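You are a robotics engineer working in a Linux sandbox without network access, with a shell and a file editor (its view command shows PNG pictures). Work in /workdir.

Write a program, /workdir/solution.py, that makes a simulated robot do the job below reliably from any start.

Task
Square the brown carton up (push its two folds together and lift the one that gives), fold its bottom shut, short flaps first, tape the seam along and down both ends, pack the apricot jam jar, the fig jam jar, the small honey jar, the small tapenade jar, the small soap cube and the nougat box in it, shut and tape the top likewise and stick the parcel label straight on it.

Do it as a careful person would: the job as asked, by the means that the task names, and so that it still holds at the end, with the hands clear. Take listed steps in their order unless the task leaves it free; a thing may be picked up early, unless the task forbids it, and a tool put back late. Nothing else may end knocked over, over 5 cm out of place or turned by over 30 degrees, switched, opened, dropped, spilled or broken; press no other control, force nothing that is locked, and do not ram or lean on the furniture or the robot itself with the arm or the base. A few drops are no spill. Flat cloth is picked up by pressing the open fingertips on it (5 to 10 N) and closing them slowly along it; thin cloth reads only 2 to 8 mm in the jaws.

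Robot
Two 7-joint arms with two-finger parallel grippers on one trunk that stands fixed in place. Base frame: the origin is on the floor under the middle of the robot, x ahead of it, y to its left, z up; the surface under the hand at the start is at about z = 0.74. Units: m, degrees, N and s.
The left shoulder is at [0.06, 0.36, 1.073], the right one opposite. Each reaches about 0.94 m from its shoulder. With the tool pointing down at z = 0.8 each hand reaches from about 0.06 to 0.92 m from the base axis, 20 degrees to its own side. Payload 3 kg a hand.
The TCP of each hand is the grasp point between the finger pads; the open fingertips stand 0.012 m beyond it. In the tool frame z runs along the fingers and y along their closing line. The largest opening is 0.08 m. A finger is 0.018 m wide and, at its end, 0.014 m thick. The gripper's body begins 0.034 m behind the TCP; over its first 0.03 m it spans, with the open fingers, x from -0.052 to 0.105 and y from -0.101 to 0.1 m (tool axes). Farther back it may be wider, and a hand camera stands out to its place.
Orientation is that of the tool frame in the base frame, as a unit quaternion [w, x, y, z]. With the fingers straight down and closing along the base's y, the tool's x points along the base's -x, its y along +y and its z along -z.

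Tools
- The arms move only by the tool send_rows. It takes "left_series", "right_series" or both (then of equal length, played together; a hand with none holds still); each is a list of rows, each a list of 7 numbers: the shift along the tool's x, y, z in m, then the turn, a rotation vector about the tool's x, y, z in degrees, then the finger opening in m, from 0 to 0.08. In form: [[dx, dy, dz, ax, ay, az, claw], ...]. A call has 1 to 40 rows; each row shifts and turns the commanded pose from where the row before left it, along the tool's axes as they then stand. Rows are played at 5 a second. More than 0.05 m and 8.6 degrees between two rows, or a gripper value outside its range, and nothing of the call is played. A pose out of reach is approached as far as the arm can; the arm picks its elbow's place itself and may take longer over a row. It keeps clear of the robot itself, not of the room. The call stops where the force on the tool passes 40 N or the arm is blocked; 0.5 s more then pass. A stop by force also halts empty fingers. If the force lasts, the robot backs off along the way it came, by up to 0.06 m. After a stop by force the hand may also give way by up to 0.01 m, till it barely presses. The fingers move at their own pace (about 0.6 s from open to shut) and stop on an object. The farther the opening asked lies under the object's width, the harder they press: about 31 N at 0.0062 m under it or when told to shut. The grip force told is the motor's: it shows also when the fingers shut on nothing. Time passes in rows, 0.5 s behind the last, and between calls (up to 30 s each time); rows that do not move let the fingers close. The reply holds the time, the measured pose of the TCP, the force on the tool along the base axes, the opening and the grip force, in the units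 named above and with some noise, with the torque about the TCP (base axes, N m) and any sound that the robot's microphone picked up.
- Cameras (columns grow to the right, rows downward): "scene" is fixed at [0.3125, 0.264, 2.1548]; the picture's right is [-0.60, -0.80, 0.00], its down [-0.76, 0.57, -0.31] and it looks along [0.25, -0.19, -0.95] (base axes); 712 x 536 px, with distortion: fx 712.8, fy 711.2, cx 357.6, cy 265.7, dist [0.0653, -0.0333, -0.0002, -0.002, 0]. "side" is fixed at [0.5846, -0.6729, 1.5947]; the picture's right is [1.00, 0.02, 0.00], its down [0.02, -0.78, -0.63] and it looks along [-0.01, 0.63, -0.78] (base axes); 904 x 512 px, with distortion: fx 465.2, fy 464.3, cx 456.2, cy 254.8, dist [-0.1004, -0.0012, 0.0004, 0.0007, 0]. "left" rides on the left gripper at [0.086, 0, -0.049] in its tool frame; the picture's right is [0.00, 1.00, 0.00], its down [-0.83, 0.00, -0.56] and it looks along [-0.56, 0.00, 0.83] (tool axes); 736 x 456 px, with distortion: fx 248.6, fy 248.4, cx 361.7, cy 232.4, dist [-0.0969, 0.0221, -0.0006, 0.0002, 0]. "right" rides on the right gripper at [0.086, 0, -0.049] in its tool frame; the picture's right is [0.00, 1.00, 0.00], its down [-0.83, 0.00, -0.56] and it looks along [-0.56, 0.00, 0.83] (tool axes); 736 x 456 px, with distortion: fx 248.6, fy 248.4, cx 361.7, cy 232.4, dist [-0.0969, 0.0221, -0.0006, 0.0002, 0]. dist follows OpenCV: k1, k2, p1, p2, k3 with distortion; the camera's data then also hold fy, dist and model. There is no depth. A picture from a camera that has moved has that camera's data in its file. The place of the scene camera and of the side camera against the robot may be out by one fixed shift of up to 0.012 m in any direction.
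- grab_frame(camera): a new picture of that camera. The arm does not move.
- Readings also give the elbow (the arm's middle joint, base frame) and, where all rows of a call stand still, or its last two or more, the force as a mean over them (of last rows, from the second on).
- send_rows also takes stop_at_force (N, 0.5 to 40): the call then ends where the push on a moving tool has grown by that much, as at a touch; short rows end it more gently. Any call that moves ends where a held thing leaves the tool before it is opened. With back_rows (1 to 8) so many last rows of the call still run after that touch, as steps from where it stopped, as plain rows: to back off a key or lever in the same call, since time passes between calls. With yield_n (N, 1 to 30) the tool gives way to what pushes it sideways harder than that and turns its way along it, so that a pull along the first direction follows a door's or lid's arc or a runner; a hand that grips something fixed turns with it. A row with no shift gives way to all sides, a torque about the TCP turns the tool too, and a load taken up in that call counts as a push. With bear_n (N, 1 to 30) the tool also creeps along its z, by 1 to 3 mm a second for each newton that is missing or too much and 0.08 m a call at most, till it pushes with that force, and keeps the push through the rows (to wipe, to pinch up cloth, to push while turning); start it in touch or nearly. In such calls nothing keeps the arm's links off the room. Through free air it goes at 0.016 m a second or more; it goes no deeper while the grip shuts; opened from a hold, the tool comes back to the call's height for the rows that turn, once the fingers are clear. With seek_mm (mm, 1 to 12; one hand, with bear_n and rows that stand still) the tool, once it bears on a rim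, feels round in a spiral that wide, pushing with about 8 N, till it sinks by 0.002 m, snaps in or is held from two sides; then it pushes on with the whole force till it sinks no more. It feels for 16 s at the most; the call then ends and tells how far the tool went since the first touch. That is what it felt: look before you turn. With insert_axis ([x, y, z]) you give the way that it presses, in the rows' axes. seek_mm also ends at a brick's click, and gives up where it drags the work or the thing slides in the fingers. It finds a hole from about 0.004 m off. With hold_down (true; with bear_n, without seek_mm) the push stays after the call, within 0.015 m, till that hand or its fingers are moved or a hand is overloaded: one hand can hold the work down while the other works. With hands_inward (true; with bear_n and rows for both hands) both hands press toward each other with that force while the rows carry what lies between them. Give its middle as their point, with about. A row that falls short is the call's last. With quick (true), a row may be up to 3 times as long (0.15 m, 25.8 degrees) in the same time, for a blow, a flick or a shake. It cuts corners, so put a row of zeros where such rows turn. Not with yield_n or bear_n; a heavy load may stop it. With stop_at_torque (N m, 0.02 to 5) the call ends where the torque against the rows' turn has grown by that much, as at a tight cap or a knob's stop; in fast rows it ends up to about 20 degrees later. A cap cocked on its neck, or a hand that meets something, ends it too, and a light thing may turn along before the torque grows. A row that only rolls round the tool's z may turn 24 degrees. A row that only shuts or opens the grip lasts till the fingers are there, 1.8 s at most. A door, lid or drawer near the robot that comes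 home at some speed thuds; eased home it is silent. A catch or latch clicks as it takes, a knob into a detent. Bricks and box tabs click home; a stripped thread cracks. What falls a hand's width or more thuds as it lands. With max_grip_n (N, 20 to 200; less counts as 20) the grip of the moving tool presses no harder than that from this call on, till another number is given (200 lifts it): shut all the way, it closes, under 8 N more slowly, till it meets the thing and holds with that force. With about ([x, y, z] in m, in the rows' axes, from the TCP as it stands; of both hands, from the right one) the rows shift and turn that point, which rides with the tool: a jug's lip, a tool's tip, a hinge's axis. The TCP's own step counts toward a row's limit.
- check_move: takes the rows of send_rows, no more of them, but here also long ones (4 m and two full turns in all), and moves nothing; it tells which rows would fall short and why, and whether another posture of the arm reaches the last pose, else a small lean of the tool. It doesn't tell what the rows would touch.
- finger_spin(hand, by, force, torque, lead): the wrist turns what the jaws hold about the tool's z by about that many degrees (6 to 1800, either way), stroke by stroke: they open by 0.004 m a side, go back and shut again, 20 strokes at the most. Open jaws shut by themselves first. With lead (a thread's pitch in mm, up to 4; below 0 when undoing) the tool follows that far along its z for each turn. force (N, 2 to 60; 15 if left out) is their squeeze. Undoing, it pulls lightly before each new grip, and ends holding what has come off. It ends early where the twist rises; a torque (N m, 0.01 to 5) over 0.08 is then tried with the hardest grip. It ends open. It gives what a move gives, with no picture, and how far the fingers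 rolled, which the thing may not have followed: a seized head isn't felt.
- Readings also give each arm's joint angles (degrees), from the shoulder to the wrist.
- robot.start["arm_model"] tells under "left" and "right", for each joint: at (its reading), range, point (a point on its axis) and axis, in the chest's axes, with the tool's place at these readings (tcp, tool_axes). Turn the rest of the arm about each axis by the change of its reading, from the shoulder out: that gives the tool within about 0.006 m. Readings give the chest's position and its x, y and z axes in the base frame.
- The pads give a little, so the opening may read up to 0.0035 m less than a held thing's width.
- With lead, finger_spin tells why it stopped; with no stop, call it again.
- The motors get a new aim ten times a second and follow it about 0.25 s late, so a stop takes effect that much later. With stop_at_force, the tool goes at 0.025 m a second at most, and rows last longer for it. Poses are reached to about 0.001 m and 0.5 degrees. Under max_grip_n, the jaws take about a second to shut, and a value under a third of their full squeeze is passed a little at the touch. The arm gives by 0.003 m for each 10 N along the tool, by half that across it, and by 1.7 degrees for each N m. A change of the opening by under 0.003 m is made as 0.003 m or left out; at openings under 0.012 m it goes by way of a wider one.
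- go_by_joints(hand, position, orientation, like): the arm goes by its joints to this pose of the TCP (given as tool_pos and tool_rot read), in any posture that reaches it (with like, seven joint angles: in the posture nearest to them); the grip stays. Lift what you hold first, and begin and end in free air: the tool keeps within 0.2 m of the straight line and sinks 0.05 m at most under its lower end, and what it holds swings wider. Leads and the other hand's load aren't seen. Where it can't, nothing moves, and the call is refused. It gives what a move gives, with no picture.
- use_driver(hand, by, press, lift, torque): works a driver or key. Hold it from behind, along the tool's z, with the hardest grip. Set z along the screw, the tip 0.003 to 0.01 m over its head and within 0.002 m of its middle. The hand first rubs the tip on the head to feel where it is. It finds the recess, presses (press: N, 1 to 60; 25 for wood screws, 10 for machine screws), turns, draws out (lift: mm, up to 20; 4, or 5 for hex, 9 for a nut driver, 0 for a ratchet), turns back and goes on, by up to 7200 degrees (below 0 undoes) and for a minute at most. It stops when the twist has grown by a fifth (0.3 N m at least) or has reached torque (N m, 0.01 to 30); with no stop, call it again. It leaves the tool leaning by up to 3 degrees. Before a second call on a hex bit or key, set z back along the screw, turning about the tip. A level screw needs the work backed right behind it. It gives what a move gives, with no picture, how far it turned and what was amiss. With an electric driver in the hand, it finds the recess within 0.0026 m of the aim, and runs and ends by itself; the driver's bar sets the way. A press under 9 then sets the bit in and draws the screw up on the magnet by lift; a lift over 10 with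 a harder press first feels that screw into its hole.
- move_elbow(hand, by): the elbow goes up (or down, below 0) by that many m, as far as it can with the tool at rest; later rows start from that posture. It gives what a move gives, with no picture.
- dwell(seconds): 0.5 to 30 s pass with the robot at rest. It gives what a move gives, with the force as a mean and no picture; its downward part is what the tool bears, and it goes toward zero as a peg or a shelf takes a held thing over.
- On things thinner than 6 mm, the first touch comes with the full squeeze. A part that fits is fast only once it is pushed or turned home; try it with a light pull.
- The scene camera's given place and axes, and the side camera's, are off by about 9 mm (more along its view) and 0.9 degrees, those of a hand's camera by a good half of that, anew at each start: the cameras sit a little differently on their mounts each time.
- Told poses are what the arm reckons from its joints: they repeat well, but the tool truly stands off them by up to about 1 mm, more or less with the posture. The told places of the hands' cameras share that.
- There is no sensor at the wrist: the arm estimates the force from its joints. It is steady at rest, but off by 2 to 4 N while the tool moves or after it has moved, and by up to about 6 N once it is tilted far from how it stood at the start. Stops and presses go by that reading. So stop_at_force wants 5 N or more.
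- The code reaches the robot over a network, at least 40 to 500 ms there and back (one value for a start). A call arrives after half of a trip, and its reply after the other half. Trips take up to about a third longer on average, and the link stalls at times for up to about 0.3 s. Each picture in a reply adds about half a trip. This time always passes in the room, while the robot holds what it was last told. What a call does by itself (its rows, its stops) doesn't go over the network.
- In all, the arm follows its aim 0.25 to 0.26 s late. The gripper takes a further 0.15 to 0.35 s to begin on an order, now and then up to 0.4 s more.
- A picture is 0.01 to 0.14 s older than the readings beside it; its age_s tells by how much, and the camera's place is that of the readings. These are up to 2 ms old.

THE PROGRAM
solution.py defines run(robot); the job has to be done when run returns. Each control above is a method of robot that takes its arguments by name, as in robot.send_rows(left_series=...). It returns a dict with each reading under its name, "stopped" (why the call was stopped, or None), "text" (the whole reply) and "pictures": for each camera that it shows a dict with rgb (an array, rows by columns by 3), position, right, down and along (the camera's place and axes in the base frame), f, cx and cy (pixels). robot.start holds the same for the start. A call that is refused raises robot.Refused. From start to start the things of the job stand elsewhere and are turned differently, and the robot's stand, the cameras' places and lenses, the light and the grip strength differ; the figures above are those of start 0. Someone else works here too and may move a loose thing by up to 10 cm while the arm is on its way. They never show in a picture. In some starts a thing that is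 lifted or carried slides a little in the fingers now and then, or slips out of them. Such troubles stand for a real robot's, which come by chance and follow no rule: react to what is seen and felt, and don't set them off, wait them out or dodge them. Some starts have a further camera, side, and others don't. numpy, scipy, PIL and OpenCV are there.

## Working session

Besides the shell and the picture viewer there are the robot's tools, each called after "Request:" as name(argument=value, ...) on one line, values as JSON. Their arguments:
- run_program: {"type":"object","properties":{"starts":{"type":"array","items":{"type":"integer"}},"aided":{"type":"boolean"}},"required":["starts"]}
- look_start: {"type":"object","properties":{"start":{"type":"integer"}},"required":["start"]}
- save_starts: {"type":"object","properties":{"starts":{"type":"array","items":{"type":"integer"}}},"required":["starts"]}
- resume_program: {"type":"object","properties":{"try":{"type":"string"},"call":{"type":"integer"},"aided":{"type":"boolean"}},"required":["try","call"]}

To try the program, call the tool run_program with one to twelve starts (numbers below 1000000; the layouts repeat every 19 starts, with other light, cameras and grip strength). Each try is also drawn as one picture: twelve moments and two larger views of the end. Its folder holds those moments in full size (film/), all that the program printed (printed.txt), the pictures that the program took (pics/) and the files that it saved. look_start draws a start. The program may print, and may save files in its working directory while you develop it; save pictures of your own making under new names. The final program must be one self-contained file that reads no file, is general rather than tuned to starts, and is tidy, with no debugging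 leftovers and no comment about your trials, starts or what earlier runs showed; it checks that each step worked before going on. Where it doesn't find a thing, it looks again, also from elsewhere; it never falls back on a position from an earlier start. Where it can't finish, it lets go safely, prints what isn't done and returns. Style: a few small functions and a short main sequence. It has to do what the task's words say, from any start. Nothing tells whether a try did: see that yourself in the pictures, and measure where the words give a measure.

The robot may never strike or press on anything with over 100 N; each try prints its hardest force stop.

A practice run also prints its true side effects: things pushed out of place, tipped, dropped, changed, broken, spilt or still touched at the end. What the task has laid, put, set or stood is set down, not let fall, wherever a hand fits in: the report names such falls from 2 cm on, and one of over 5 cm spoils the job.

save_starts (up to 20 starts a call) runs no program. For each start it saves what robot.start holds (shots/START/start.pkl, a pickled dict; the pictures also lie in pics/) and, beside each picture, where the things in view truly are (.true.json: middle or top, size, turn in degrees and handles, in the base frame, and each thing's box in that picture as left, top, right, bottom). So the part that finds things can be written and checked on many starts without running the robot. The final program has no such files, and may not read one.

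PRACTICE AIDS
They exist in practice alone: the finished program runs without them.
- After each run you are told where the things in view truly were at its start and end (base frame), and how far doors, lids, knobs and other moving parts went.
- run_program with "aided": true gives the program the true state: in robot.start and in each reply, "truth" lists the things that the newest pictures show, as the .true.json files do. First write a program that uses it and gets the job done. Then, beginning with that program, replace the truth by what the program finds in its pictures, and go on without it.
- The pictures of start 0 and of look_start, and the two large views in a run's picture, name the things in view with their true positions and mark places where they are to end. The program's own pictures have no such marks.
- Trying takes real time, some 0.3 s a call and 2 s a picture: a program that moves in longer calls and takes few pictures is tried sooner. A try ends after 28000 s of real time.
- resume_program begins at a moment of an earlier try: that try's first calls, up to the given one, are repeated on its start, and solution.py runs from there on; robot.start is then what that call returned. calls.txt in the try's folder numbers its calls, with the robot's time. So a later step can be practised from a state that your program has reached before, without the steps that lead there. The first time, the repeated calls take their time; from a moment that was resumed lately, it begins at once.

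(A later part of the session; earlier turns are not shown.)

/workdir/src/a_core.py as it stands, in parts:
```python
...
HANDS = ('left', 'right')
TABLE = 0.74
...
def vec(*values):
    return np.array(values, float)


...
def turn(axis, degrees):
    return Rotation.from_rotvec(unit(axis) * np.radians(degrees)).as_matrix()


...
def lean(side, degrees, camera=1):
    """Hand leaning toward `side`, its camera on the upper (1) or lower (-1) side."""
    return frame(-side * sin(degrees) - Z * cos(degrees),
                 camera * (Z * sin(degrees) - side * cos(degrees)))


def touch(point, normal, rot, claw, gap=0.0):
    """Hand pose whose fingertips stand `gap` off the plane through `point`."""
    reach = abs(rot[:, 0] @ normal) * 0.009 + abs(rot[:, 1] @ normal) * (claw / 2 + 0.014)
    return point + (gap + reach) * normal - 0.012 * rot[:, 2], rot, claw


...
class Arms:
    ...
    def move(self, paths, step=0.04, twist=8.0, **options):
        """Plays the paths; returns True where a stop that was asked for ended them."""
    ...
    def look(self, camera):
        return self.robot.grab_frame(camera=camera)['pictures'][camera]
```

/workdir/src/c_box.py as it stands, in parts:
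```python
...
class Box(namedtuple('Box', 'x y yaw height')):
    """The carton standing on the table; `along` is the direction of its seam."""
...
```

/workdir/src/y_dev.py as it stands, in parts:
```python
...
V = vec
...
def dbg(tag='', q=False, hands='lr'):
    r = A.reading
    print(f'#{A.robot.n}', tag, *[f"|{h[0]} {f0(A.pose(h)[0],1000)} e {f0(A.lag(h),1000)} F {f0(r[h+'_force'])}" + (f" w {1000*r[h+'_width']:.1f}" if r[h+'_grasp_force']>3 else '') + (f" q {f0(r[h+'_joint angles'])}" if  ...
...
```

View /workdir/v/a.png

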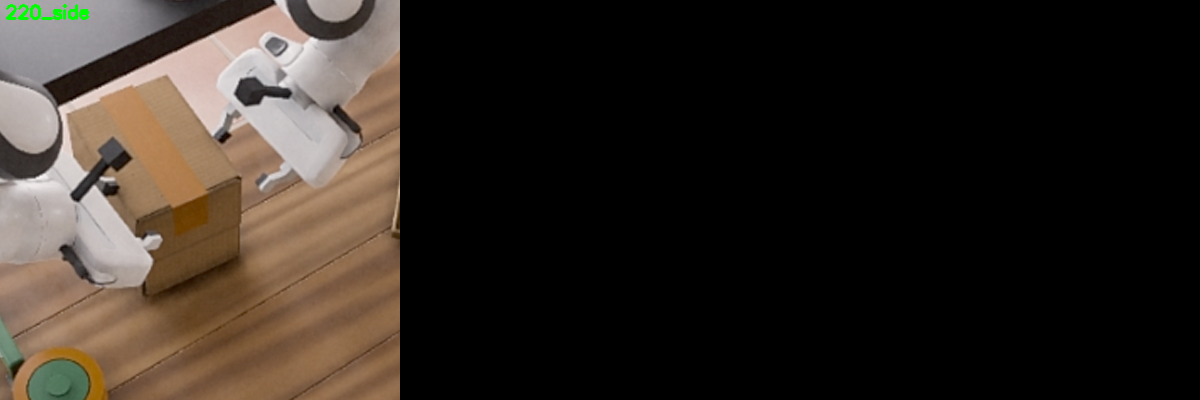

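```bash
cd /workdir && ls && cat src/a_core.py src/c_box.py src/y_dev.py e.py B L
```

```text
B
L
__pycache__
base.py
crop.py
e.py
kin.py
lib.py
mont.py
pics
runs
shots
solution.py
sq.py
src
start0
t.py
t2.py
v
"""Erect a carton, tape its bottom, pack six goods, tape its top and label it."""
from collections import namedtuple

import cv2
import numpy as np
from scipy.optimize import least_squares
from scipy.spatial.transform import Rotation

X, Y, Z = np.eye(3)
HANDS = ('left', 'right')
TABLE = 0.74


class Failed(Exception):
    """A step did not work and cannot be put right."""


# ---------------------------------------------------------------- geometry

def vec(*values):
    return np.array(values, float)


def unit(v):
    return np.asarray(v, float) / np.linalg.norm(v)


def sin(degrees):
    return np.sin(np.radians(degrees))


def cos(degrees):
    return np.cos(np.radians(degrees))


def turn(axis, degrees):
    return Rotation.from_rotvec(unit(axis) * np.radians(degrees)).as_matrix()


def frame(z, x):
    return np.column_stack([x, np.cross(z, x), z])


def down(yaw=0.0):
    """Fingers straight down; at yaw 0 the camera is on the robot's side."""
    return turn(Z, yaw) @ frame(-Z, -X)


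def lean(side, degrees, camera=1):
    """Hand leaning toward `side`, its camera on the upper (1) or lower (-1) side."""
    return frame(-side * sin(degrees) - Z * cos(degrees),
                 camera * (Z * sin(degrees) - side * cos(degrees)))


def touch(point, normal, rot, claw, gap=0.0):
    """Hand pose whose fingertips stand `gap` off the plane through `point`."""
    reach = abs(rot[:, 0] @ normal) * 0.009 + abs(rot[:, 1] @ normal) * (claw / 2 + 0.014)
    return point + (gap + reach) * normal - 0.012 * rot[:, 2], rot, claw


# ---------------------------------------------------------------- motion

class Arms:
    """Moves both hands through waypoints (position, rotation, opening); None keeps a value."""

    def __init__(self, robot):
        self.robot, self.reading = robot, robot.start
        self.aim = {h: self.pose(h) for h in HANDS}
        self.claw = {h: min(0.08, max(0.0, self.width(h))) for h in HANDS}
        self.heard = ''

    def pose(self, hand):
        w, x, y, z = self.reading[hand + '_tool_rot']
        return vec(*self.reading[hand + '_tool_pos']), Rotation.from_quat([x, y, z, w]).as_matrix()

    def width(self, hand):
        return self.reading[hand + '_width']

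    def rows(self, paths, step, twist):
        rows = {h: [] for h in paths}
        for k in range(max(map(len, paths.values()))):
            legs, count = {}, 1
            for hand, path in paths.items():
                old = (*self.aim[hand], self.claw[hand])
                asked = (*(path[k] if k < len(path) else ()), None, None, None)
                pos, rot, claw = (o if a is None else a for o, a in zip(old, asked))
                spin = Rotation.from_matrix(old[1].T @ rot).as_rotvec()
                legs[hand] = old[1], pos - old[0], spin, claw
                size = max(np.linalg.norm(pos - old[0]) / step, np.degrees(np.linalg.norm(spin)) / twist)
                count = max(count, int(np.ceil(size - 1e-6)))
                self.aim[hand], self.claw[hand] = (pos, rot), claw
            for hand, (rot, shift, spin, claw) in legs.items():
                for i in range(count):
                    axes = rot @ Rotation.from_rotvec(spin * i / count).as_matrix()
                    rows[hand].append(np.r_[axes.T @ shift / count, np.degrees(spin) / count, claw].tolist())
        return rows

    def move(self, paths, step=0.04, twist=8.0, **options):
        """Plays the paths; returns True where a stop that was asked for ended them."""
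        paths = {h: p if isinstance(p, list) else [p] for h, p in paths.items()}
        rows = self.rows(paths, step, twist)
        for first in range(0, len(rows[next(iter(rows))]), 40):
            series = {h + '_series': r[first:first + 40] for h, r in rows.items()}
            self.reading = self.robot.send_rows(**series, **options)
            text, stopped = self.reading['text'], self.reading['stopped']
            self.heard += ' '.join(line for line in text.splitlines() if line.startswith('heard'))
            if stopped or 'out of reach' in text:
                self.aim.update({h: self.pose(h) for h in paths})
                if stopped and 'stop_at_force' in options:
                    return True
                raise Failed(stopped or 'a pose was out of reach')
        return False

    def go(self, hand, pos=None, rot=None, claw=None, **options):
        return self.move({hand: (pos, rot, claw)}, **options)

    def shift(self, hand, by, **options):
        return self.go(hand, self.aim[hand][0] + by, **options)

    def grip(self, hand, claw):
        self.move({hand: [(None, None, claw), (), (), ()]})
        return self.width(hand)

    def lag(self, hand):
        """How far the hand is held back from its aim: about 0.45 mm for each newton."""
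        return self.pose(hand)[0] - self.aim[hand][0]

    def look(self, camera):
        return self.robot.grab_frame(camera=camera)['pictures'][camera]


# ---------------------------------------------------------------- the standing carton

FLAP = 0.07
HALF_LONG, HALF_WIDE = 0.1015, 0.0715      # centre to the middle of a wall
ON_FLAPS, ON_BOTTOM = 0.1665, 0.098        # height of the shut upper face


class Box(namedtuple('Box', 'x y yaw height')):
    """The carton standing on the table; `along` is the direction of its seam."""

    @property
    def along(self):
        return turn(Z, self.yaw) @ X

    @property
    def across(self):
        return turn(Z, self.yaw) @ Y

    def at(self, along=0.0, across=0.0, up=0.0):
        return vec(self.x, self.y, TABLE + self.height + up) + along * self.along + across * self.across

    def hinge(self, side):
        if abs(side @ self.along) > 0.5:
            return self.at(up=-0.0045) + HALF_LONG * side
        return self.at(up=-0.0015) + HALF_WIDE * side


def on_flap(box, side, angle, rot, claw, face=1, gap=0.0, radius=None):
    """Pose that touches a flap's outer (1) or inner (-1) face. Angle 0 is upright, 90 shut."""
    radius = radius or np.interp(angle, (30, 70), (0.054, 0.041))
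    tilt = np.degrees(np.arctan2(rot[:, 2] @ side, -rot[2, 2]))
    edge = box.hinge(side) + FLAP * (Z * cos(angle) - side * sin(angle))
    angle = max(angle, tilt) if face > 0 else min(angle, tilt)      # else its edge meets the finger's side
    outward, normal = Z * cos(angle) - side * sin(angle), face * (side * cos(angle) + Z * sin(angle))
    return touch(edge - (FLAP - radius) * outward, normal, rot, claw, gap + 0.0015)


def arc(first, last, step=15.0):
    return np.linspace(first, last, int(np.ceil(abs(last - first) / step)) + 1)


def raised(pose, by):
    return (pose[0] + by * Z, *pose[1:])


def spread_flaps(arms, box, sides, rots):
    """Bends two opposite flaps outward till they stay there."""
    def pose(hand, angle, gap=0.0):
        return on_flap(box, sides[hand], angle, rots[hand], 0.04, -1, gap, 0.05)
    arms.move({h: raised(pose(h, 0, 0.012), 0.06) for h in HANDS})
    arms.move({h: [pose(h, 0, 0.012)] + [pose(h, a) for a in arc(0, -SPREAD)] for h in HANDS}, 0.012)
    dbg('spread')
    arms.move({h: [pose(h, a) for a in arc(-SPREAD, -60)] + [raised(pose(h, -60), 0.08)] for h in HANDS}, 0.02)
    dbg('let go')


def turn_over(arms, box, place):
    """Takes the carton between both hands and sets it on its taped bottom at `place`."""
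    grasp = 0.105
    sides = {'left': box.across, 'right': -box.across}

    def poses(centre, tilt, camera, gap, roll=0.0, yaw=0.0):
        rot = turn(Z, yaw) @ turn(box.across, roll)
        return {h: touch(centre + rot @ s * 0.073, rot @ s, rot @ lean(s, tilt, camera), 0.08, gap)
                for h, s in sides.items()}

    def follow(steps, **options):
        arms.move({h: [s[h] for s in steps] for h in HANDS}, **options)

    start, end = vec(box.x, box.y, TABLE + grasp), vec(*place, TABLE + ON_FLAPS - grasp)
    high, yaw = vec(*place, 0.95), -box.yaw
    follow([poses(start + 0.16 * Z, 0, -1, 0.06), poses(start + 0.08 * Z, 45, -1, 0.03),
            poses(start, 45, -1, 0.015)])
    follow([poses(start, 45, -1, -0.004)], step=0.004)
    dbg('squeezed')
    follow([poses(start + 0.05 * Z, 45, -1, -0.004)] + [poses(high, t, -1, -0.004) for t in (60, 75, 90)], step=0.015, twist=5)
    dbg('level')
    follow([poses(high, 90, -1, -0.004, ROLL * r) for r in arc(0, 180, 30)], twist=7.5)
    dbg('rolled')
    follow([poses(high, t, 1, -0.004, yaw=yaw) for t in (75, 58)] + [poses(end + 0.02 * Z, 58, 1, -0.004, yaw=yaw)], step=0.02, twist=5)
    follow([poses(end - 0.002 * Z, 58, 1, -0.004, yaw=yaw)], step=0.005)
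    dbg('down')
    follow([poses(end, 58, 1, 0.02, yaw=yaw)], step=0.008)
    follow([poses(end + 0.15 * Z, 58, 1, 0.04, yaw=yaw)])
SPREAD=130
ROLL=1


# ================= development harness
import builtins
def print(*a, **k):
    with open('log.txt', 'a') as f: builtins.print(*a, file=f)
np.set_printoptions(precision=4, suppress=True, linewidth=200)
V = vec
class Spy:
    def __init__(s, robot): s.r = robot; s.n = CALL0; s.start = robot.start; s.Refused = robot.Refused; s.truth = {}; s.all = {}; s.take(robot.start)
    def take(s, rep):
        if rep.get('truth'): s.truth = {t['name']: t for t in rep['truth']}; s.all.update(s.truth)
        notes = [l for l in rep.get('text','').split('\n') if ': [' not in l and '_width' not in l and '_grasp' not in l and not l.startswith(('clock','stop')) and l not in ('heard: rip','heard: rip, rip')]
        if notes and 'left_tool_pos' in rep and s.n > CALL0: print('  NOTE', s.n, notes)
        if rep.get('stopped'): print('  STOP', s.n, rep['stopped'][:70])
        return rep
    def __getattr__(s, k):
        def call(**kw):
            s.n += 1; return s.take(getattr(s.r, k)(**kw))
        return call
def f0(v, k=1): return ','.join('%.0f' % x for x in np.asarray(v)*k)
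def state():
    T = A.robot.truth; c = T.get('brown carton', {}); i = T.get('brown carton inside', {})
    a = {''.join(w[0] for w in k.split()[2:4]).upper(): t['now'] for k, t in T.items() if 'now' in t}
    w = [180-v if k=='BW' else v for k,v in a.items() if k[1]=='W']
    return ('th %.0f ' % w[0] if w else '') + ' '.join('%s:%.0f' % kv for kv in sorted(a.items()) if kv[0][1]!='W' and abs(kv[1])>1.5) + (f" in {f0(i['top'],1000)} y{i['yaw']:.0f}" if i else '') + (f" t{c['tilt']}" if c else '')
def dbg(tag='', q=False, hands='lr'):
    r = A.reading
    print(f'#{A.robot.n}', tag, *[f"|{h[0]} {f0(A.pose(h)[0],1000)} e {f0(A.lag(h),1000)} F {f0(r[h+'_force'])}" + (f" w {1000*r[h+'_width']:.1f}" if r[h+'_grasp_force']>3 else '') + (f" q {f0(r[h+'_joint angles'])}" if q else '') for h in HANDS if h[0] in hands], '|', state())
def dump(word='carton'):
    for k,t in A.robot.truth.items():
        if word in k: print('  ', k.replace('brown carton',''), t.get('centre',t.get('top')), t.get('pivot',''), t.get('now',''), t.get('yaw',''), t.get('tilt',''))
def true_box(height, base=0):
    A.look('scene'); t = A.robot.truth.get('brown carton inside')
    if not t: A.look('side'); t = A.robot.all['brown carton inside']
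    return Box(t['top'][0], t['top'][1], (t['yaw']-base+90)%180-90+base, height)
def run(robot):
    global A
    A = Arms(Spy(robot))
    try: experiment(A)
    except Failed as e:
        print('FAILED', e); dbg('abort', 1); A.look('side'); A.look('scene')
CALL0 = 0
CALL0=161
def experiment(a):
    a.claw['right']=0.0
    a.move({'left':(V(0.55,0.2,1.02),), 'right':(V(0.36,0.0,1.12),)})
    a.move({'left':(V(0.5,0.25,1.05),down(0)), 'right':(V(0.5,-0.2,1.1),lean(-Y,90))})
    p=V(0.573,-0.216,0.769)
    a.go('right', p+0.25*Z, down(-2)); a.go('right', p+0.03*Z); a.go('right', p, step=0.006); a.grip('right',0.05); a.go('right',p+0.25*Z); dump('gun')
    box=true_box(ON_FLAPS); print(box)
    turn_over(a, box, (0.57,0.05)); a.look('side')
    box=true_box(ON_BOTTOM); print(box); dump()
    a.move({'left':(V(0.55,0.2,1.0),down(0)), 'right':(V(0.55,-0.1,1.0),down(0))})
    S={'left':box.across,'right':-box.across}
    spread_flaps(a, box, S, {h:lean(S[h],0,-1) for h in S}); a.look('side')
    box=true_box(ON_BOTTOM); print(box)
    a.move({'left':(V(0.44,0.2,1.0),down(0)), 'right':(V(0.70,-0.1,1.0),down(0))})
    S={'left':-box.along,'right':box.along}
    spread_flaps(a, box, S, {'left':lean(S['left'],12,-1),'right':lean(S['right'],12,1)}); a.look('side')
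    box=true_box(ON_BOTTOM); dbg('end',1)
#!/bin/bash
cat src/*.py e.py > solution.py; python -m pyflakes solution.py 2>/dev/null | grep -v "unused\|redefin" ; python -m py_compile solution.py
#!/bin/bash
R=$(ls -d runs/* | tail -1); echo $R $(date +%T); cat $(find $R -name log.txt) | sed -e 's/[BFLR][BT]:-\?0 //g' -e 's/ 0\./ ./g;s/-0\./-./g;s/\[0\./[./g;s/  */ /g' | cut -c1-${1:-220}
```

```bash
cd /workdir && cat base.py sq.py lib.py mont.py crop.py; ls runs; cat runs/023*/calls.txt | tail -30
```

```text
import numpy as np, cv2, json, pickle
from scipy.spatial.transform import Rotation as Rot
import builtins
def print(*a, **k):
    with open('log.txt', 'a') as f: builtins.print(*a, file=f)
np.set_printoptions(precision=4, suppress=True, linewidth=200)
X, Y, Z = np.eye(3)
CALL0 = 0
def unit(v):
    v = np.asarray(v, float); return v / np.linalg.norm(v)
def turn(axis, deg): return Rot.from_rotvec(unit(axis) * np.radians(deg)).as_matrix()
def frame(z, x):
    z = unit(z); x = unit(np.asarray(x, float) - np.dot(x, z) * z)
    return np.column_stack([x, np.cross(z, x), z])
def down(yaw=0): return turn(Z, yaw) @ np.diag([-1., 1, -1])
def quat(R):
    q = Rot.from_matrix(R).as_quat(); return [float(q[3]), float(q[0]), float(q[1]), float(q[2])]
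def mat(q): return Rot.from_quat([q[1], q[2], q[3], q[0]]).as_matrix()
def V(*a): return np.array(a, float)
class Abort(Exception): pass
def run(robot):
    try: main(robot)
    except Abort: pass
class Bot:
    def __init__(s, robot):
        s.r = robot; s.last = robot.start; s.aim = {}; s.claw = {}; s.truth = {}
        s.take(robot.start)
        for h in ('left', 'right'):
            s.sync(h); s.claw[h] = s.last[h + '_width'] if s.last[h+'_grasp_force']<5 else 0.0
            s.claw[h]=min(0.08,max(0,s.claw[h]))
    def take(s, rep):
        s.n = getattr(s,'n',CALL0-1) + 1
        if 'left_tool_pos' in rep: s.last = rep
        if rep.get('truth'): s.truth = {}
        for t in rep.get('truth', []) or []: s.truth[t['name']] = t
        return rep
    def pose(s, h): return np.array(s.last[h + '_tool_pos']), mat(s.last[h + '_tool_rot'])
    def force(s, h): return np.array(s.last[h + '_force'])
    def sync(s, h): s.aim[h] = s.pose(h)
    def move(s, left=None, right=None, v=0.04, w=8.0, **kw):
        """waypoints (pos, R, claw), None keeps"""
        plan = {h: p for h, p in (('left', left), ('right', right)) if p is not None}
        plan = {h: (p if isinstance(p, list) else [p]) for h, p in plan.items()}
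        rows = {h: [] for h in plan}
        cur = {h: (*s.aim[h], s.claw[h]) for h in plan}
        for k in range(max(map(len, plan.values()))):
            seg = {}; n = 1
            for h in plan:
                p0, R0, c0 = cur[h]
                wp = tuple(plan[h][k]) if k < len(plan[h]) else ()
                p1, R1, c1 = (wp + (None,) * 3)[:3]
                p1 = p0 if p1 is None else np.asarray(p1, float); R1 = R0 if R1 is None else R1; c1 = c0 if c1 is None else c1
                rv = Rot.from_matrix(R0.T @ R1).as_rotvec()
                n = max(n, int(np.ceil(np.linalg.norm(p1 - p0) / v - 1e-6)), int(np.ceil(np.degrees(np.linalg.norm(rv)) / w - 1e-6)))
                seg[h] = (p0, R0, p1, rv, c1); cur[h] = (p1, R1, c1)
            for h, (p0, R0, p1, rv, c1) in seg.items():
                for i in range(n):
                    Ri = R0 @ Rot.from_rotvec(rv * i / n).as_matrix()
                    rows[h].append([*map(float, Ri.T @ (p1 - p0) / n), *map(float, np.degrees(rv) / n), float(c1)])
        N = len(next(iter(rows.values())))
        for a in range(0, N, 40):
            rep = s.take(s.r.send_rows(**{h + '_series': rows[h][a:a + 40] for h in rows}, **kw))
            if rep['stopped']: break
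        for h in plan:
            s.aim[h] = cur[h][:2]; s.claw[h] = cur[h][2]
            if rep['stopped'] or 'bear_n' in kw or 'yield_n' in kw: s.sync(h)
        notes = [l for l in rep['text'].split('\n') if ': [' not in l and '_width' not in l and '_grasp' not in l and not l.startswith('clock') and not l.startswith('stop')]
        if notes: print('NOTE', notes)
        if rep['stopped']: print('STOPPED', rep['stopped'][:90])
        if 'out of reach' in rep['text'] or (rep['stopped'] and 'stop_at_force' not in kw):
            s.show('ABORT',1); s.look('side'); raise Abort()
        return rep
    def go(s, h, p=None, R=None, c=None, **kw): return s.move(**{h: (p, R, c)}, **kw)
    def joints(s, h, p, R, like=None):
        kw = {} if like is None else {'like': [float(a) for a in like]}
        rep = s.take(s.r.go_by_joints(hand=h, position=[float(a) for a in p], orientation=quat(R), **kw))
        s.sync(h); return rep
    def look(s, cam): return s.take(s.r.grab_frame(camera=cam))['pictures'][cam]
    def show(s, tag='', q=False, hands='lr'):
        f = lambda v, k=1: ','.join('%.0f' % x for x in np.asarray(v)*k)
        print(f'#{s.n}', tag, *[f"|{h[0]} {f(s.pose(h)[0],1000)} e {f(s.pose(h)[0]-s.aim[h][0],1000)} F {f(s.force(h))}" + (f" w {1000*s.last[h+'_width']:.1f} g {s.last[h+'_grasp_force']:.0f}" if s.last[h+'_grasp_force']>3 else '') + (f" q {f(s.last[h+'_joint angles'])}" if q else '') for h in ('left', 'right') if h[0] in hands], '|', s.state())
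    def state(s):
        c = s.truth.get('brown carton', {})
        a = {''.join(w[0] for w in k.split()[2:4]).upper(): t['now'] for k, t in s.truth.items() if 'now' in t}
        w = [180-v if k=='BW' else v for k,v in a.items() if k[1]=='W']
        return ('th %.0f ' % w[0] if w else '') + ' '.join('%s:%.0f' % kv for kv in sorted(a.items()) if kv[0][1]!='W' and abs(kv[1])>0.7) + f" {c.get('centre')} {c.get('yaw')} {c.get('tilt')}"
    def carton(s):
        c = s.truth.get('brown carton', {})
        print('   ', ' '.join(sorted(''.join(w[0] for w in k.split()[2:]).rstrip('f').upper() + ':%.0f' % t['now'] for k, t in s.truth.items() if 'now' in t)), c.get('centre'), c.get('yaw'), c.get('tilt'))
def camat(R, eye):
    return np.asarray(eye, float) - R @ V(0.086, 0, -0.049)
def lookat(eye, tgt, dn):
    al = unit(np.asarray(tgt) - eye); d = unit(dn - np.dot(dn, al) * al); r = np.cross(d, al)
    C = np.column_stack([r, d, al]); T = np.column_stack([V(0,1,0), unit(V(-.83,0,-.56)), unit(V(-.56,0,.83))])
    R = C @ T.T
    return camat(R, eye), R
ROLLER = V(-0.188,-0.034,0.0)
def gunat(p, lean=0., c=None):
    """roller centre at p, seam along -X; lean>0: handle toward the robot"""
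    R = turn(Y, -lean) @ frame(Y, Z)
    return (np.asarray(p,float) - R@ROLLER, R, c)
def gun(b, tag=''):
    t = b.truth.get('green tape gun', {})
    p, R = b.pose('right')
    f = lambda v, k=1: ','.join('%.0f' % x for x in np.asarray(v)*k)
    print(tag, 'roller', f(p+R@ROLLER,1000), 'e', f(p+R@ROLLER-b.aim['right'][0]-b.aim['right'][1]@ROLLER,1000), 'F', f(b.force('right')), 'T', f(b.last['right_torque'],100), 'w %.1f'%(1000*b.last['right_width']),
        ('gun ' + f(R.T@(V(*t['centre'])-p),1000) + ' ' + f(R.T@(V(*t['handles'][0])-p),1000)) if t else '', [k for k in b.truth if 'tape' in k and 'jar' not in k and 'gun' not in k] or '')
def tip_on(point, m, R, claw=0.0, gap=0.0, edge=V(-0.009,0,0.012)):
    """TCP so that the fingertips just touch the plane (point, m), the given edge over point"""
    tips = np.array([[x, y*(claw/2+0.014), 0.012] for x in (-0.009,0.009) for y in (-1,1)])
    return point + (gap - ((tips-edge)@R.T@m).min())*m - R@edge
def flap_pt(h, n, a, r):
    t = np.radians(a); d = -n*np.sin(t) + Z*np.cos(t); m = n*np.cos(t) + Z*np.sin(t)
    return h + r*d + 0.0015*m, m
def dump(b):
    for k,t in b.truth.items():
        if 'carton' in k: print(k[13:], t.get('centre',t.get('top')), t.get('pivot',''), t.get('now',''))
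def lean(n, deg):
    """hand leaning toward n, camera up"""
    t=np.radians(deg); return frame(-n*np.sin(t)-Z*np.cos(t), -n*np.cos(t)+Z*np.sin(t))
def square(b, c, tops):
    u = V(0,-1,0)
    Lf = c - 0.1*u; H = c + 0.1*u
    def pl(d, z=0., a=0.):
        R = turn(X, -a) @ frame(-Z, -u)
        return (Lf + d*u + (0.0012+z+0.018*np.sin(np.radians(a)))*Z - R @ V(-0.009, 0, 0.012), R, 0.06)
    def pr(th, beta=20, sq=0., press=0., z=0.):
        t = np.radians(th); R = turn(X, -beta) @ frame(-Z, u)
        C = H + (0.14*np.cos(t) + 0.003*np.sin(t) - sq)*u + (0.0068 + 0.14*np.sin(t) - press + z)*Z
        return (C - R @ V(-0.009, 0, 0.0015), R, 0.06)
    b.move(left=pl(-0.012,0.1), right=pr(2,0,-0.015,z=0.1))
    b.move(left=pl(-0.012), right=pr(2,0,-0.015), v=0.02); b.look('scene')
    b.move(left=[pl(0.003),pl(0.003,0.02),pl(0.009,0.02)], right=[pr(2,0,0.003),pr(2,0,0.003,z=0.02),pr(2,0,0.009,z=0.02)], v=0.003); b.show('air')
    b.move(left=pl(0.006), right=pr(20,0,0.006), v=0.005); b.show(20)
    for th in (30,45):
        b.move(left=pl(0.004), right=pr(th,th-20,0.004), v=0.008); b.show(th)
    sh = 0.08*u; H += sh; Lf += sh
    b.move(left=pl(0.004,0,15), right=pr(45,25,0.004), v=0.01); b.show('shift')
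    for th in (55,65,75,85,95,102):
        t = np.radians(th); back = max(0, 0.0273 - 0.0655/np.tan(t))
        b.move(left=pl(0.003-back,0,15), right=pr(th, min(40,25+(th-45)/40*15), 0.003, min(1,(th-50)/35)*0.009), v=0.008); b.show(th)
    b.look('side')
    b.go('left', b.aim['left'][0] - 0.03*u + 0.02*Z, v=0.01); b.go('left', b.aim['left'][0] - 0.15*u + 0.2*Z); b.show()
    th0 = 105
    for top in tops:
        for th in range(th0, top+1, 5):
            b.move(right=pr(th, 40, 0.002, 0.009 - 0.006*max(0,(th-100)/50)), v=0.012)
            if th%20==10 or th==top: b.show(th, hands='r')
        b.look('side')
        for th in list(range(top-10, 75, -10)):
            b.move(right=pr(th, 40, 0.0, 0.003), v=0.008); b.show(th, hands='r')
    b.go('right', b.aim['right'][0]+0.03*u+0.05*Z, v=0.005); b.look('scene'); b.show()
import pickle, cv2, numpy as np, json
def proj(c,P):
    P=np.asarray(P,float); d=P-np.array(c['position'])
    z=d@np.array(c['along']); x=d@np.array(c['right'])/z; y=d@np.array(c['down'])/z
    k1,k2,p1,p2,k3=c.get('dist',[0]*5); r2=x*x+y*y; g=1+k1*r2+k2*r2*r2+k3*r2**3
    xd=x*g+2*p1*x*y+p2*(r2+2*x*x); yd=y*g+p1*(r2+2*y*y)+2*p2*x*y
    return np.stack([c['cx']+c['f']*xd,c['cy']+c.get('fy',c['f'])*yd],-1)
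def ray(c,uv):
    K=np.array([[c['f'],0,c['cx']],[0,c.get('fy',c['f']),c['cy']],[0,0,1]])
    n=cv2.undistortPointsIter(np.array(uv,float).reshape(-1,1,2),K,np.array(c['dist'],float),None,None,(3,50,1e-9)).reshape(-1,2)
    return n[:,:1]*np.array(c['right'])+n[:,1:]*np.array(c['down'])+np.array(c['along'])
def onz(c,uv,z):
    r=ray(c,uv); p=np.array(c['position']); return p+r*((z-p[2])/r[:,2:])
def top(c,z,x0=0.3,x1=1.1,y0=-0.65,y1=0.65,s=0.002):
    xs=np.arange(x1,x0,-s); ys=np.arange(y1,y0,-s)
    X,Y=np.meshgrid(xs,ys,indexing='ij')
    uv=proj(c,np.stack([X,Y,X*0+z],-1)).astype(np.float32)
    return cv2.remap(c['rgb'],uv[...,0],uv[...,1],cv2.INTER_CUBIC)
def loadpic(p):
    c=json.load(open(p.replace('.png','.json'))); c['rgb']=cv2.imread(p)[:,:,::-1].copy(); return c
def start(i): return pickle.load(open(f'shots/{i}/start.pkl','rb'))
def truth(i):
    T={}
    for cam in ('left','right','side','scene'):
        try:
            for t in json.load(open(f'shots/{i}/pics/000_{cam}.true.json'))['things']: T[t['name']]=t
        except FileNotFoundError: pass
    return T
def grid(ims,n):
    ims=list(ims)
    while len(ims)%n: ims.append(ims[0]*0)
    return np.vstack([np.hstack(ims[k:k+n]) for k in range(0,len(ims),n)])
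def tri(obs):
    A=np.zeros((3,3));b=np.zeros(3)
    for c,uv in obs:
        r=ray(c,uv)[0]; r/=np.linalg.norm(r); M=np.eye(3)-np.outer(r,r); A+=M; b+=M@np.array(c['position'])
    p=np.linalg.solve(A,b); return p,[float(np.round(np.linalg.norm(proj(c,p)-uv),1)) for c,uv in obs]
np.set_printoptions(precision=4, suppress=True, linewidth=200)
import sys,glob
from lib import *
# usage: mont.py out ncols scale files...
out,n,sc=sys.argv[1],int(sys.argv[2]),float(sys.argv[3])
ims=[]
for f in sys.argv[4:]:
    im=cv2.imread(f); 
    ims.append((f,im))
h=int(456*sc); w=int(736*sc); o=[]
for f,im in ims:
    k=min(h/im.shape[0],w/im.shape[1]); im=cv2.resize(im,None,fx=k,fy=k,interpolation=cv2.INTER_AREA if k<1 else cv2.INTER_CUBIC)
    c=np.zeros((h,w,3),np.uint8); c[:im.shape[0],:im.shape[1]]=im[:h,:w]
    cv2.putText(c,f.split('/')[-1][:-4],(5,18),0,0.6,(0,255,0),2); o.append(c)
cv2.imwrite(out,grid(o,n))
import sys
from lib import *
# crop.py out ncols size  file:u,v,r ...
out,n,S=sys.argv[1],int(sys.argv[2]),int(sys.argv[3]); o=[]
for a in sys.argv[4:]:
    f,q=a.split(':'); q=[float(x) for x in q.split(',')]
    c=loadpic(f)
    if len(q)==4:
        u,v=proj(c,q[:3]); r=q[3]*c['f']/np.dot(np.array(q[:3])-c['position'],c['along'])
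    else: u,v,r=q
    k=S/2/r; M=np.array([[k,0,S/2-k*u],[0,k,S/2-k*v]])
    im=cv2.warpAffine(c['rgb'][:,:,::-1],M,(S,S),flags=cv2.INTER_CUBIC)
    im=(255*(im/255.)**0.7).astype(np.uint8)
    cv2.putText(im,f.split('/')[-1][:-4],(5,18),0,0.6,(0,255,0),2); o.append(im)
cv2.imwrite(out,grid(o,n))
002_start0
003_start0
004_start13
005_start13
006_start13
007_start13
008_start13
009_start13
010_start13
011_start13
012_start13
013_start13
014_start13
015_start13
016_start13
017_start13
018_start13
019_start13
020_start13
021_start13
022_start13
023_start13
147 233.1 s send_rows
148 236.3 s send_rows
149 238.9 s send_rows
150 239.1 s grab_frame
151 242.8 s send_rows
152 244.2 s send_rows
153 245.6 s send_rows
154 245.7 s grab_frame
155 247.4 s send_rows
156 249.0 s send_rows
157 250.4 s send_rows
158 251.8 s send_rows
159 253.2 s send_rows
160 254.8 s send_rows
161 257.2 s send_rows
162 258.8 s send_rows
163 263.0 s send_rows
164 266.7 s send_rows
165 268.7 s send_rows
166 270.3 s send_rows
167 272.1 s send_rows
168 274.1 s send_rows
169 274.2 s grab_frame
170 279.3 s send_rows
171 280.9 s send_rows
172 284.5 s send_rows
173 290.1 s send_rows
174 293.0 s send_rows
175 293.1 s grab_frame
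176 293.3 s grab_frame
```

```bash
cd /workdir && ./L; ls runs/023*/ runs/023*/film runs/023*/pics; cat runs/023*/printed.txt | tail -20
```

```text
runs/023_start13 08:42:33
 green tape gun [.621, -.2, .769] -2.0 0
Box(x=0.572, y=0.054, yaw=-1.0, height=0.1665)
#171 squeezed |l 572,142,846 e -1,4,-8 F -0,10,-2 |r 571,-33,853 e 0,-3,-0 F 0,-8,0 | th 90 BB:90 FB:90 LB:90 RB:90 in 573,55,900 y179 t90
#172 level |l 570,131,943 e -1,0,-7 F 0,1,-4 |r 568,-31,949 e -0,0,-1 F 2,-2,1 | th 90 BB:90 FB:90 LB:90 RB:90 in 572,50,900 y179 t90
#173 rolled |l 570,131,943 e -1,-0,-7 F -0,2,-4 |r 567,-31,949 e -1,0,-1 F 1,-1,0 | th 90 BB:90 FB:90 LB:90 RB:90 in 484,47,900 y176 t90
 STOP 174 stopped in row 12 (right hand): the force on the tool passed its limit
FAILED stopped in row 12 (right hand): the force on the tool passed its limit at 40 N (the readings are from after the stop); the commanded pose is now the measured one
#174 abort |l 569,134,910 e 0,0,0 F 1,2,-2 q -15,20,27,129,73,50,43 |r 569,-32,918 e 0,0,0 F 2,-2,-0 q -19,28,46,124,72,36,48 | th 90 BB:90 FB:90 LB:90 in 485,52,900 y175 t90
runs/023_start13/:
calls.txt
film
film.png
log.txt
pics
printed.txt
solution.py

runs/023_start13/film:
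00_209s.png
01_221s.png
02_233s.png
03_233s.png
04_246s.png
05_259s.png
06_274s.png
07_274s.png
08_290s.png
09_290s.png
10_293s.png
11_293s.png

runs/023_start13/pics:
213_scene.json
213_scene.png
220_side.json
220_side.png
221_scene.json
221_scene.png
```

```bash
cd /workdir && cat > e.py <<'EOF'
CALL0=169
def experiment(a):
    box=Box(x=0.572, y=0.054, yaw=-1.0, height=0.1665)
    grasp=0.105
    sides = {'left': box.across, 'right': -box.across}
    def poses(centre, tilt, camera, gap, roll=0.0, yaw=0.0):
        rot = turn(Z, yaw) @ turn(box.across, roll)
        return {h: touch(centre + rot @ s * 0.073, rot @ s, rot @ lean(s, tilt, camera), 0.08, gap) for h, s in sides.items()}
    def follow(steps, **options):
        a.move({h: [s[h] for s in steps] for h in HANDS}, **options)
    start = vec(box.x, box.y, TABLE + grasp)
    try: a.move({'left':(V(1.5,0.3,1.0),)}, stop_at_force=0.5)
    except Failed: pass
    dbg('sync')
    follow([poses(start + 0.16 * Z, 0, -1, 0.06), poses(start + 0.08 * Z, 45, -1, 0.03), poses(start, 45, -1, 0.015)])
    follow([poses(start, 45, -1, -0.004)], step=0.004); dbg('sq')
    for z in (0.01,0.03,0.05):
        follow([poses(start+z*Z, 45, -1, -0.004)], step=0.01); dbg(z)
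    a.look('side')
    for t in (52,60,68,75,82,90):
        follow([poses(start+0.05*Z, t, -1, -0.004)], step=0.01,twist=4); dbg(t)
    a.look('side')
EOF
sed -i 's/^    try: a.move.*$/    a.aim["left"]=(a.aim["left"][0],a.aim["left"][1])/; /except Failed: pass/d' e.py; ./B
```

```text
(no output)
```

Request:
resume_program(try="023_start13", call=168, aided=true)

```text
start 13: the program ran to its end; ended at 290 s after 13 calls; force stops 0; side effects: pc carton is still touched; pc carton back is still touched; picture: runs/024_start13/film.png
truly, at the start (base frame, m): brown carton middle [0.579, 0.154, 0.741], turned -90.0 degrees; apricot jam jar middle [0.694, 0.478, 0.774], turned -47.0 degrees; brown carton inside top [0.537, 0.154, 0.813], turned -90.0 degrees; fig jam jar middle [0.75, 0.419, 0.774], turned -47.0 degrees; small honey jar middle [0.756, 0.537, 0.774], turned -47.0 degrees; small tapenade jar middle [0.812, 0.477, 0.774], turned -47.0 degrees; small soap cube middle [0.632, 0.42, 0.767], turned -47.0 degrees; nougat box middle [0.688, 0.36, 0.765], turned -47.0 degrees; parcel label middle [0.64, -0.364, 0.815], turned -76.0 degrees; brown carton back top flap middle [0.663, 0.015, 0.75], turned to 0.0 degrees (shut 90.0, open 0.0); brown carton back wall middle [0.58, 0.014, 0.75], turned to 178.0 degrees (shut 90.0, open 0.0); goods tray middle [0.722, 0.449, 0.748], turned -47.0 degrees; green tape gun middle [0.619, -0.202, 0.769], turned -2.0 degrees; brown carton back bottom flap middle [0.497, 0.013, 0.75], turned to 0.0 degrees (shut 90.0, open 0.0); brown carton front top flap middle [0.662, 0.155, 0.741], turned to 0.0 degrees (shut 90.0, open 0.0); brown carton left bottom flap middle [0.499, 0.183, 0.747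], turned to 0.0 degrees (shut 90.0, open 0.0)
truly, at the end (base frame, m): brown carton middle [0.573, 0.127, 0.859], turned 179.0 degrees; apricot jam jar middle [0.694, 0.478, 0.774], turned -47.0 degrees; brown carton inside top [0.572, 0.055, 0.901], turned 179.0 degrees; fig jam jar middle [0.75, 0.419, 0.774], turned -47.0 degrees; small honey jar middle [0.756, 0.537, 0.774], turned -47.0 degrees; small tapenade jar middle [0.812, 0.477, 0.774], turned -47.0 degrees; small soap cube middle [0.632, 0.42, 0.767], turned -47.0 degrees; nougat box middle [0.688, 0.36, 0.765], turned -47.0 degrees; parcel label middle [0.64, -0.364, 0.815], turned -76.0 degrees; brown carton back wall middle [0.571, -0.017, 0.858], turned to 90.3 degrees (shut 90.0, open 0.0); brown carton front bottom flap middle [0.572, 0.091, 0.906], turned to 90.3 degrees (shut 90.0, open 0.0); brown carton back bottom flap middle [0.571, 0.019, 0.906], turned to 90.2 degrees (shut 90.0, open 0.0); brown carton left bottom flap middle [0.638, 0.054, 0.902], turned to 89.9 degrees (shut 90.0, open 0.0); brown carton right bottom flap middle [0.506, 0.056, 0.903], turned to 89.9 degrees (shut 90.0, open 0.0); brown carton back top flap middle [0.571, -0.016, 0.775], turned to 0.7 degrees (shut 90.0, open 0.0); brown carton front top flap middle [0.572, 0.126, 0.776], turned to 1.3 degrees (shut 90.0, open 0.0)
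truly, parts that move: brown carton back top flap turns from 90 (shut) to 0 (open) degrees: 0 at the start, -0.1 to 0.8 on the way, 0.7 at the end; brown carton back wall turns from 90 (shut) to 0 (open) degrees: 178 at the start, 90.2 to 178 on the way, 90.3 at the end; brown carton back bottom flap turns from 90 (shut) to 0 (open) degrees: 0 at the start, 0 to 90.2 on the way, 90.2 at the end; brown carton front top flap turns from 90 (shut) to 0 (open) degrees: 0 at the start, 0 to 2 on the way, 1.3 at the end; brown carton left bottom flap turns from 90 (shut) to 0 (open) degrees: 0 at the start, 0 to 90 on the way, 89.9 at the end; brown carton front bottom flap turns from 90 (shut) to 0 (open) degrees: 90.3 at the start, 90.3 to 90.3 on the way, 90.3 at the end; brown carton right bottom flap turns from 90 (shut) to 0 (open) degrees: 90 at the start, 89.9 to 90 on the way, 89.9 at the end; brown carton left wall turns from 90 (shut) to 0 (open) degrees: 89.8 at the start, 89.8 to 89.8 on the way, 89.8 at the end
```

```bash
cd /workdir && ./L
```

```text
runs/024_start13 08:45:11
#169 sync |l 498,249,1044 e 0,0,0 F -0,-0,-1 |r 572,-216,1019 e 0,0,0 F 1,1,-1 | th 90 BB:90 FB:90 LB:90 RB:90 in 572,54,900 y179 t90
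#171 sq |l 574,142,854 e 1,4,1 F 0,11,-2 |r 572,-34,854 e 2,-4,0 F 0,-10,-0 | th 90 BB:90 FB:90 LB:90 RB:90 in 572,55,900 y179 t90
#172 .01 |l 575,142,864 e 1,4,1 F 1,10,-5 |r 572,-33,864 e 1,-4,0 F 1,-8,-1 | th 90 BB:90 FB:90 LB:90 RB:90 in 572,54,900 y179 t90
#173 .03 |l 574,142,884 e 1,4,1 F 1,9,-3 |r 572,-33,883 e 1,-3,-0 F -0,-9,-1 | th 90 BB:90 FB:90 LB:90 RB:90 in 572,55,900 y179 t90
#174 .05 |l 576,142,904 e 2,4,1 F 2,10,-5 |r 572,-33,903 e 1,-4,-0 F 1,-8,-0 | th 90 BB:90 FB:90 LB:90 RB:90 in 572,55,900 y179 t90
#176 52 |l 575,142,904 e 1,4,1 F 0,10,-2 |r 571,-34,903 e 1,-4,1 F 2,-11,0 | th 90 BB:90 FB:90 LB:90 RB:90 in 572,55,900 y179 t90
#177 60 |l 575,143,902 e 1,5,1 F 2,9,-4 |r 571,-33,901 e 1,-3,-0 F -0,-8,1 | th 90 BB:90 FB:90 LB:90 RB:90 in 572,55,900 y179 t90
#178 68 |l 575,142,900 e 1,5,1 F 1,10,-3 |r 571,-33,899 e 1,-3,-0 F 2,-7,-0 | th 90 BB:90 FB:90 LB:90 RB:90 in 572,55,900 y179 t90
#179 75 |l 575,142,898 e 1,5,0 F 2,11,-4 |r 571,-32,898 e 1,-3,-0 F 1,-10,2 | th 90 BB:90 FB:90 LB:90 RB:90 in 572,55,900 y179 t90
#180 82 |l 575,141,898 e 1,5,1 F 2,10,-5 |r 572,-32,896 e 1,-4,-0 F -0,-9,-1 | th 90 BB:90 FB:90 LB:90 RB:90 in 572,55,901 y179 t91
#181 90 |l 575,140,895 e 1,5,0 F 2,11,-4 |r 572,-30,894 e 1,-3,-1 F 1,-9,3 | th 90 BB:90 FB:90 LB:90 RB:90 in 572,55,900 y179 t90
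```

```bash
cd /workdir && cat > e.py <<'EOF'
CALL0=168
def experiment(a):
    box=Box(x=0.572, y=0.054, yaw=-1.0, height=0.1665)
    sides = {'left': box.across, 'right': -box.across}
    def poses(z, tilt, camera, gap, claw=0.08):
        return {h: touch(vec(box.x, box.y, z) + s * 0.073, s, lean(s, tilt, camera), claw, gap) for h, s in sides.items()}
    def follow(steps, **options):
        a.move({h: [s[h] for s in steps] for h in HANDS}, **options)
    follow([poses(1.0, 0, -1, 0.06)])
    for tilt,cam,z,gap,claw in ((0,-1,0.87,-0.004,0.08),(10,-1,0.87,-0.004,0.08),(45,-1,0.85,-0.010,0.08),(45,-1,0.85,-0.004,0.0)):
        follow([poses(0.95, tilt, cam, 0.02,claw), poses(z, tilt, cam, 0.01,claw)])
        follow([poses(z, tilt, cam, gap,claw)], step=0.004); dbg(('sq',tilt,gap,claw))
        follow([poses(z+0.02, tilt, cam, gap,claw)], step=0.005); a.robot.dwell(seconds=1); a.look('side'); dbg('up')
        follow([poses(z, tilt, cam, gap,claw)], step=0.005); dbg('dn')
        follow([poses(z, tilt, cam, 0.01,claw)], step=0.005)
    follow([poses(0.85, 45, -1, 0.001)], step=0.004)
    a.move({h:(a.aim[h][0]+0.02*Z,) for h in HANDS}, step=0.005, bear_n=10, hands_inward=True); a.look('side'); dbg('inward')
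EOF
./B
```

```text
(no output)
```

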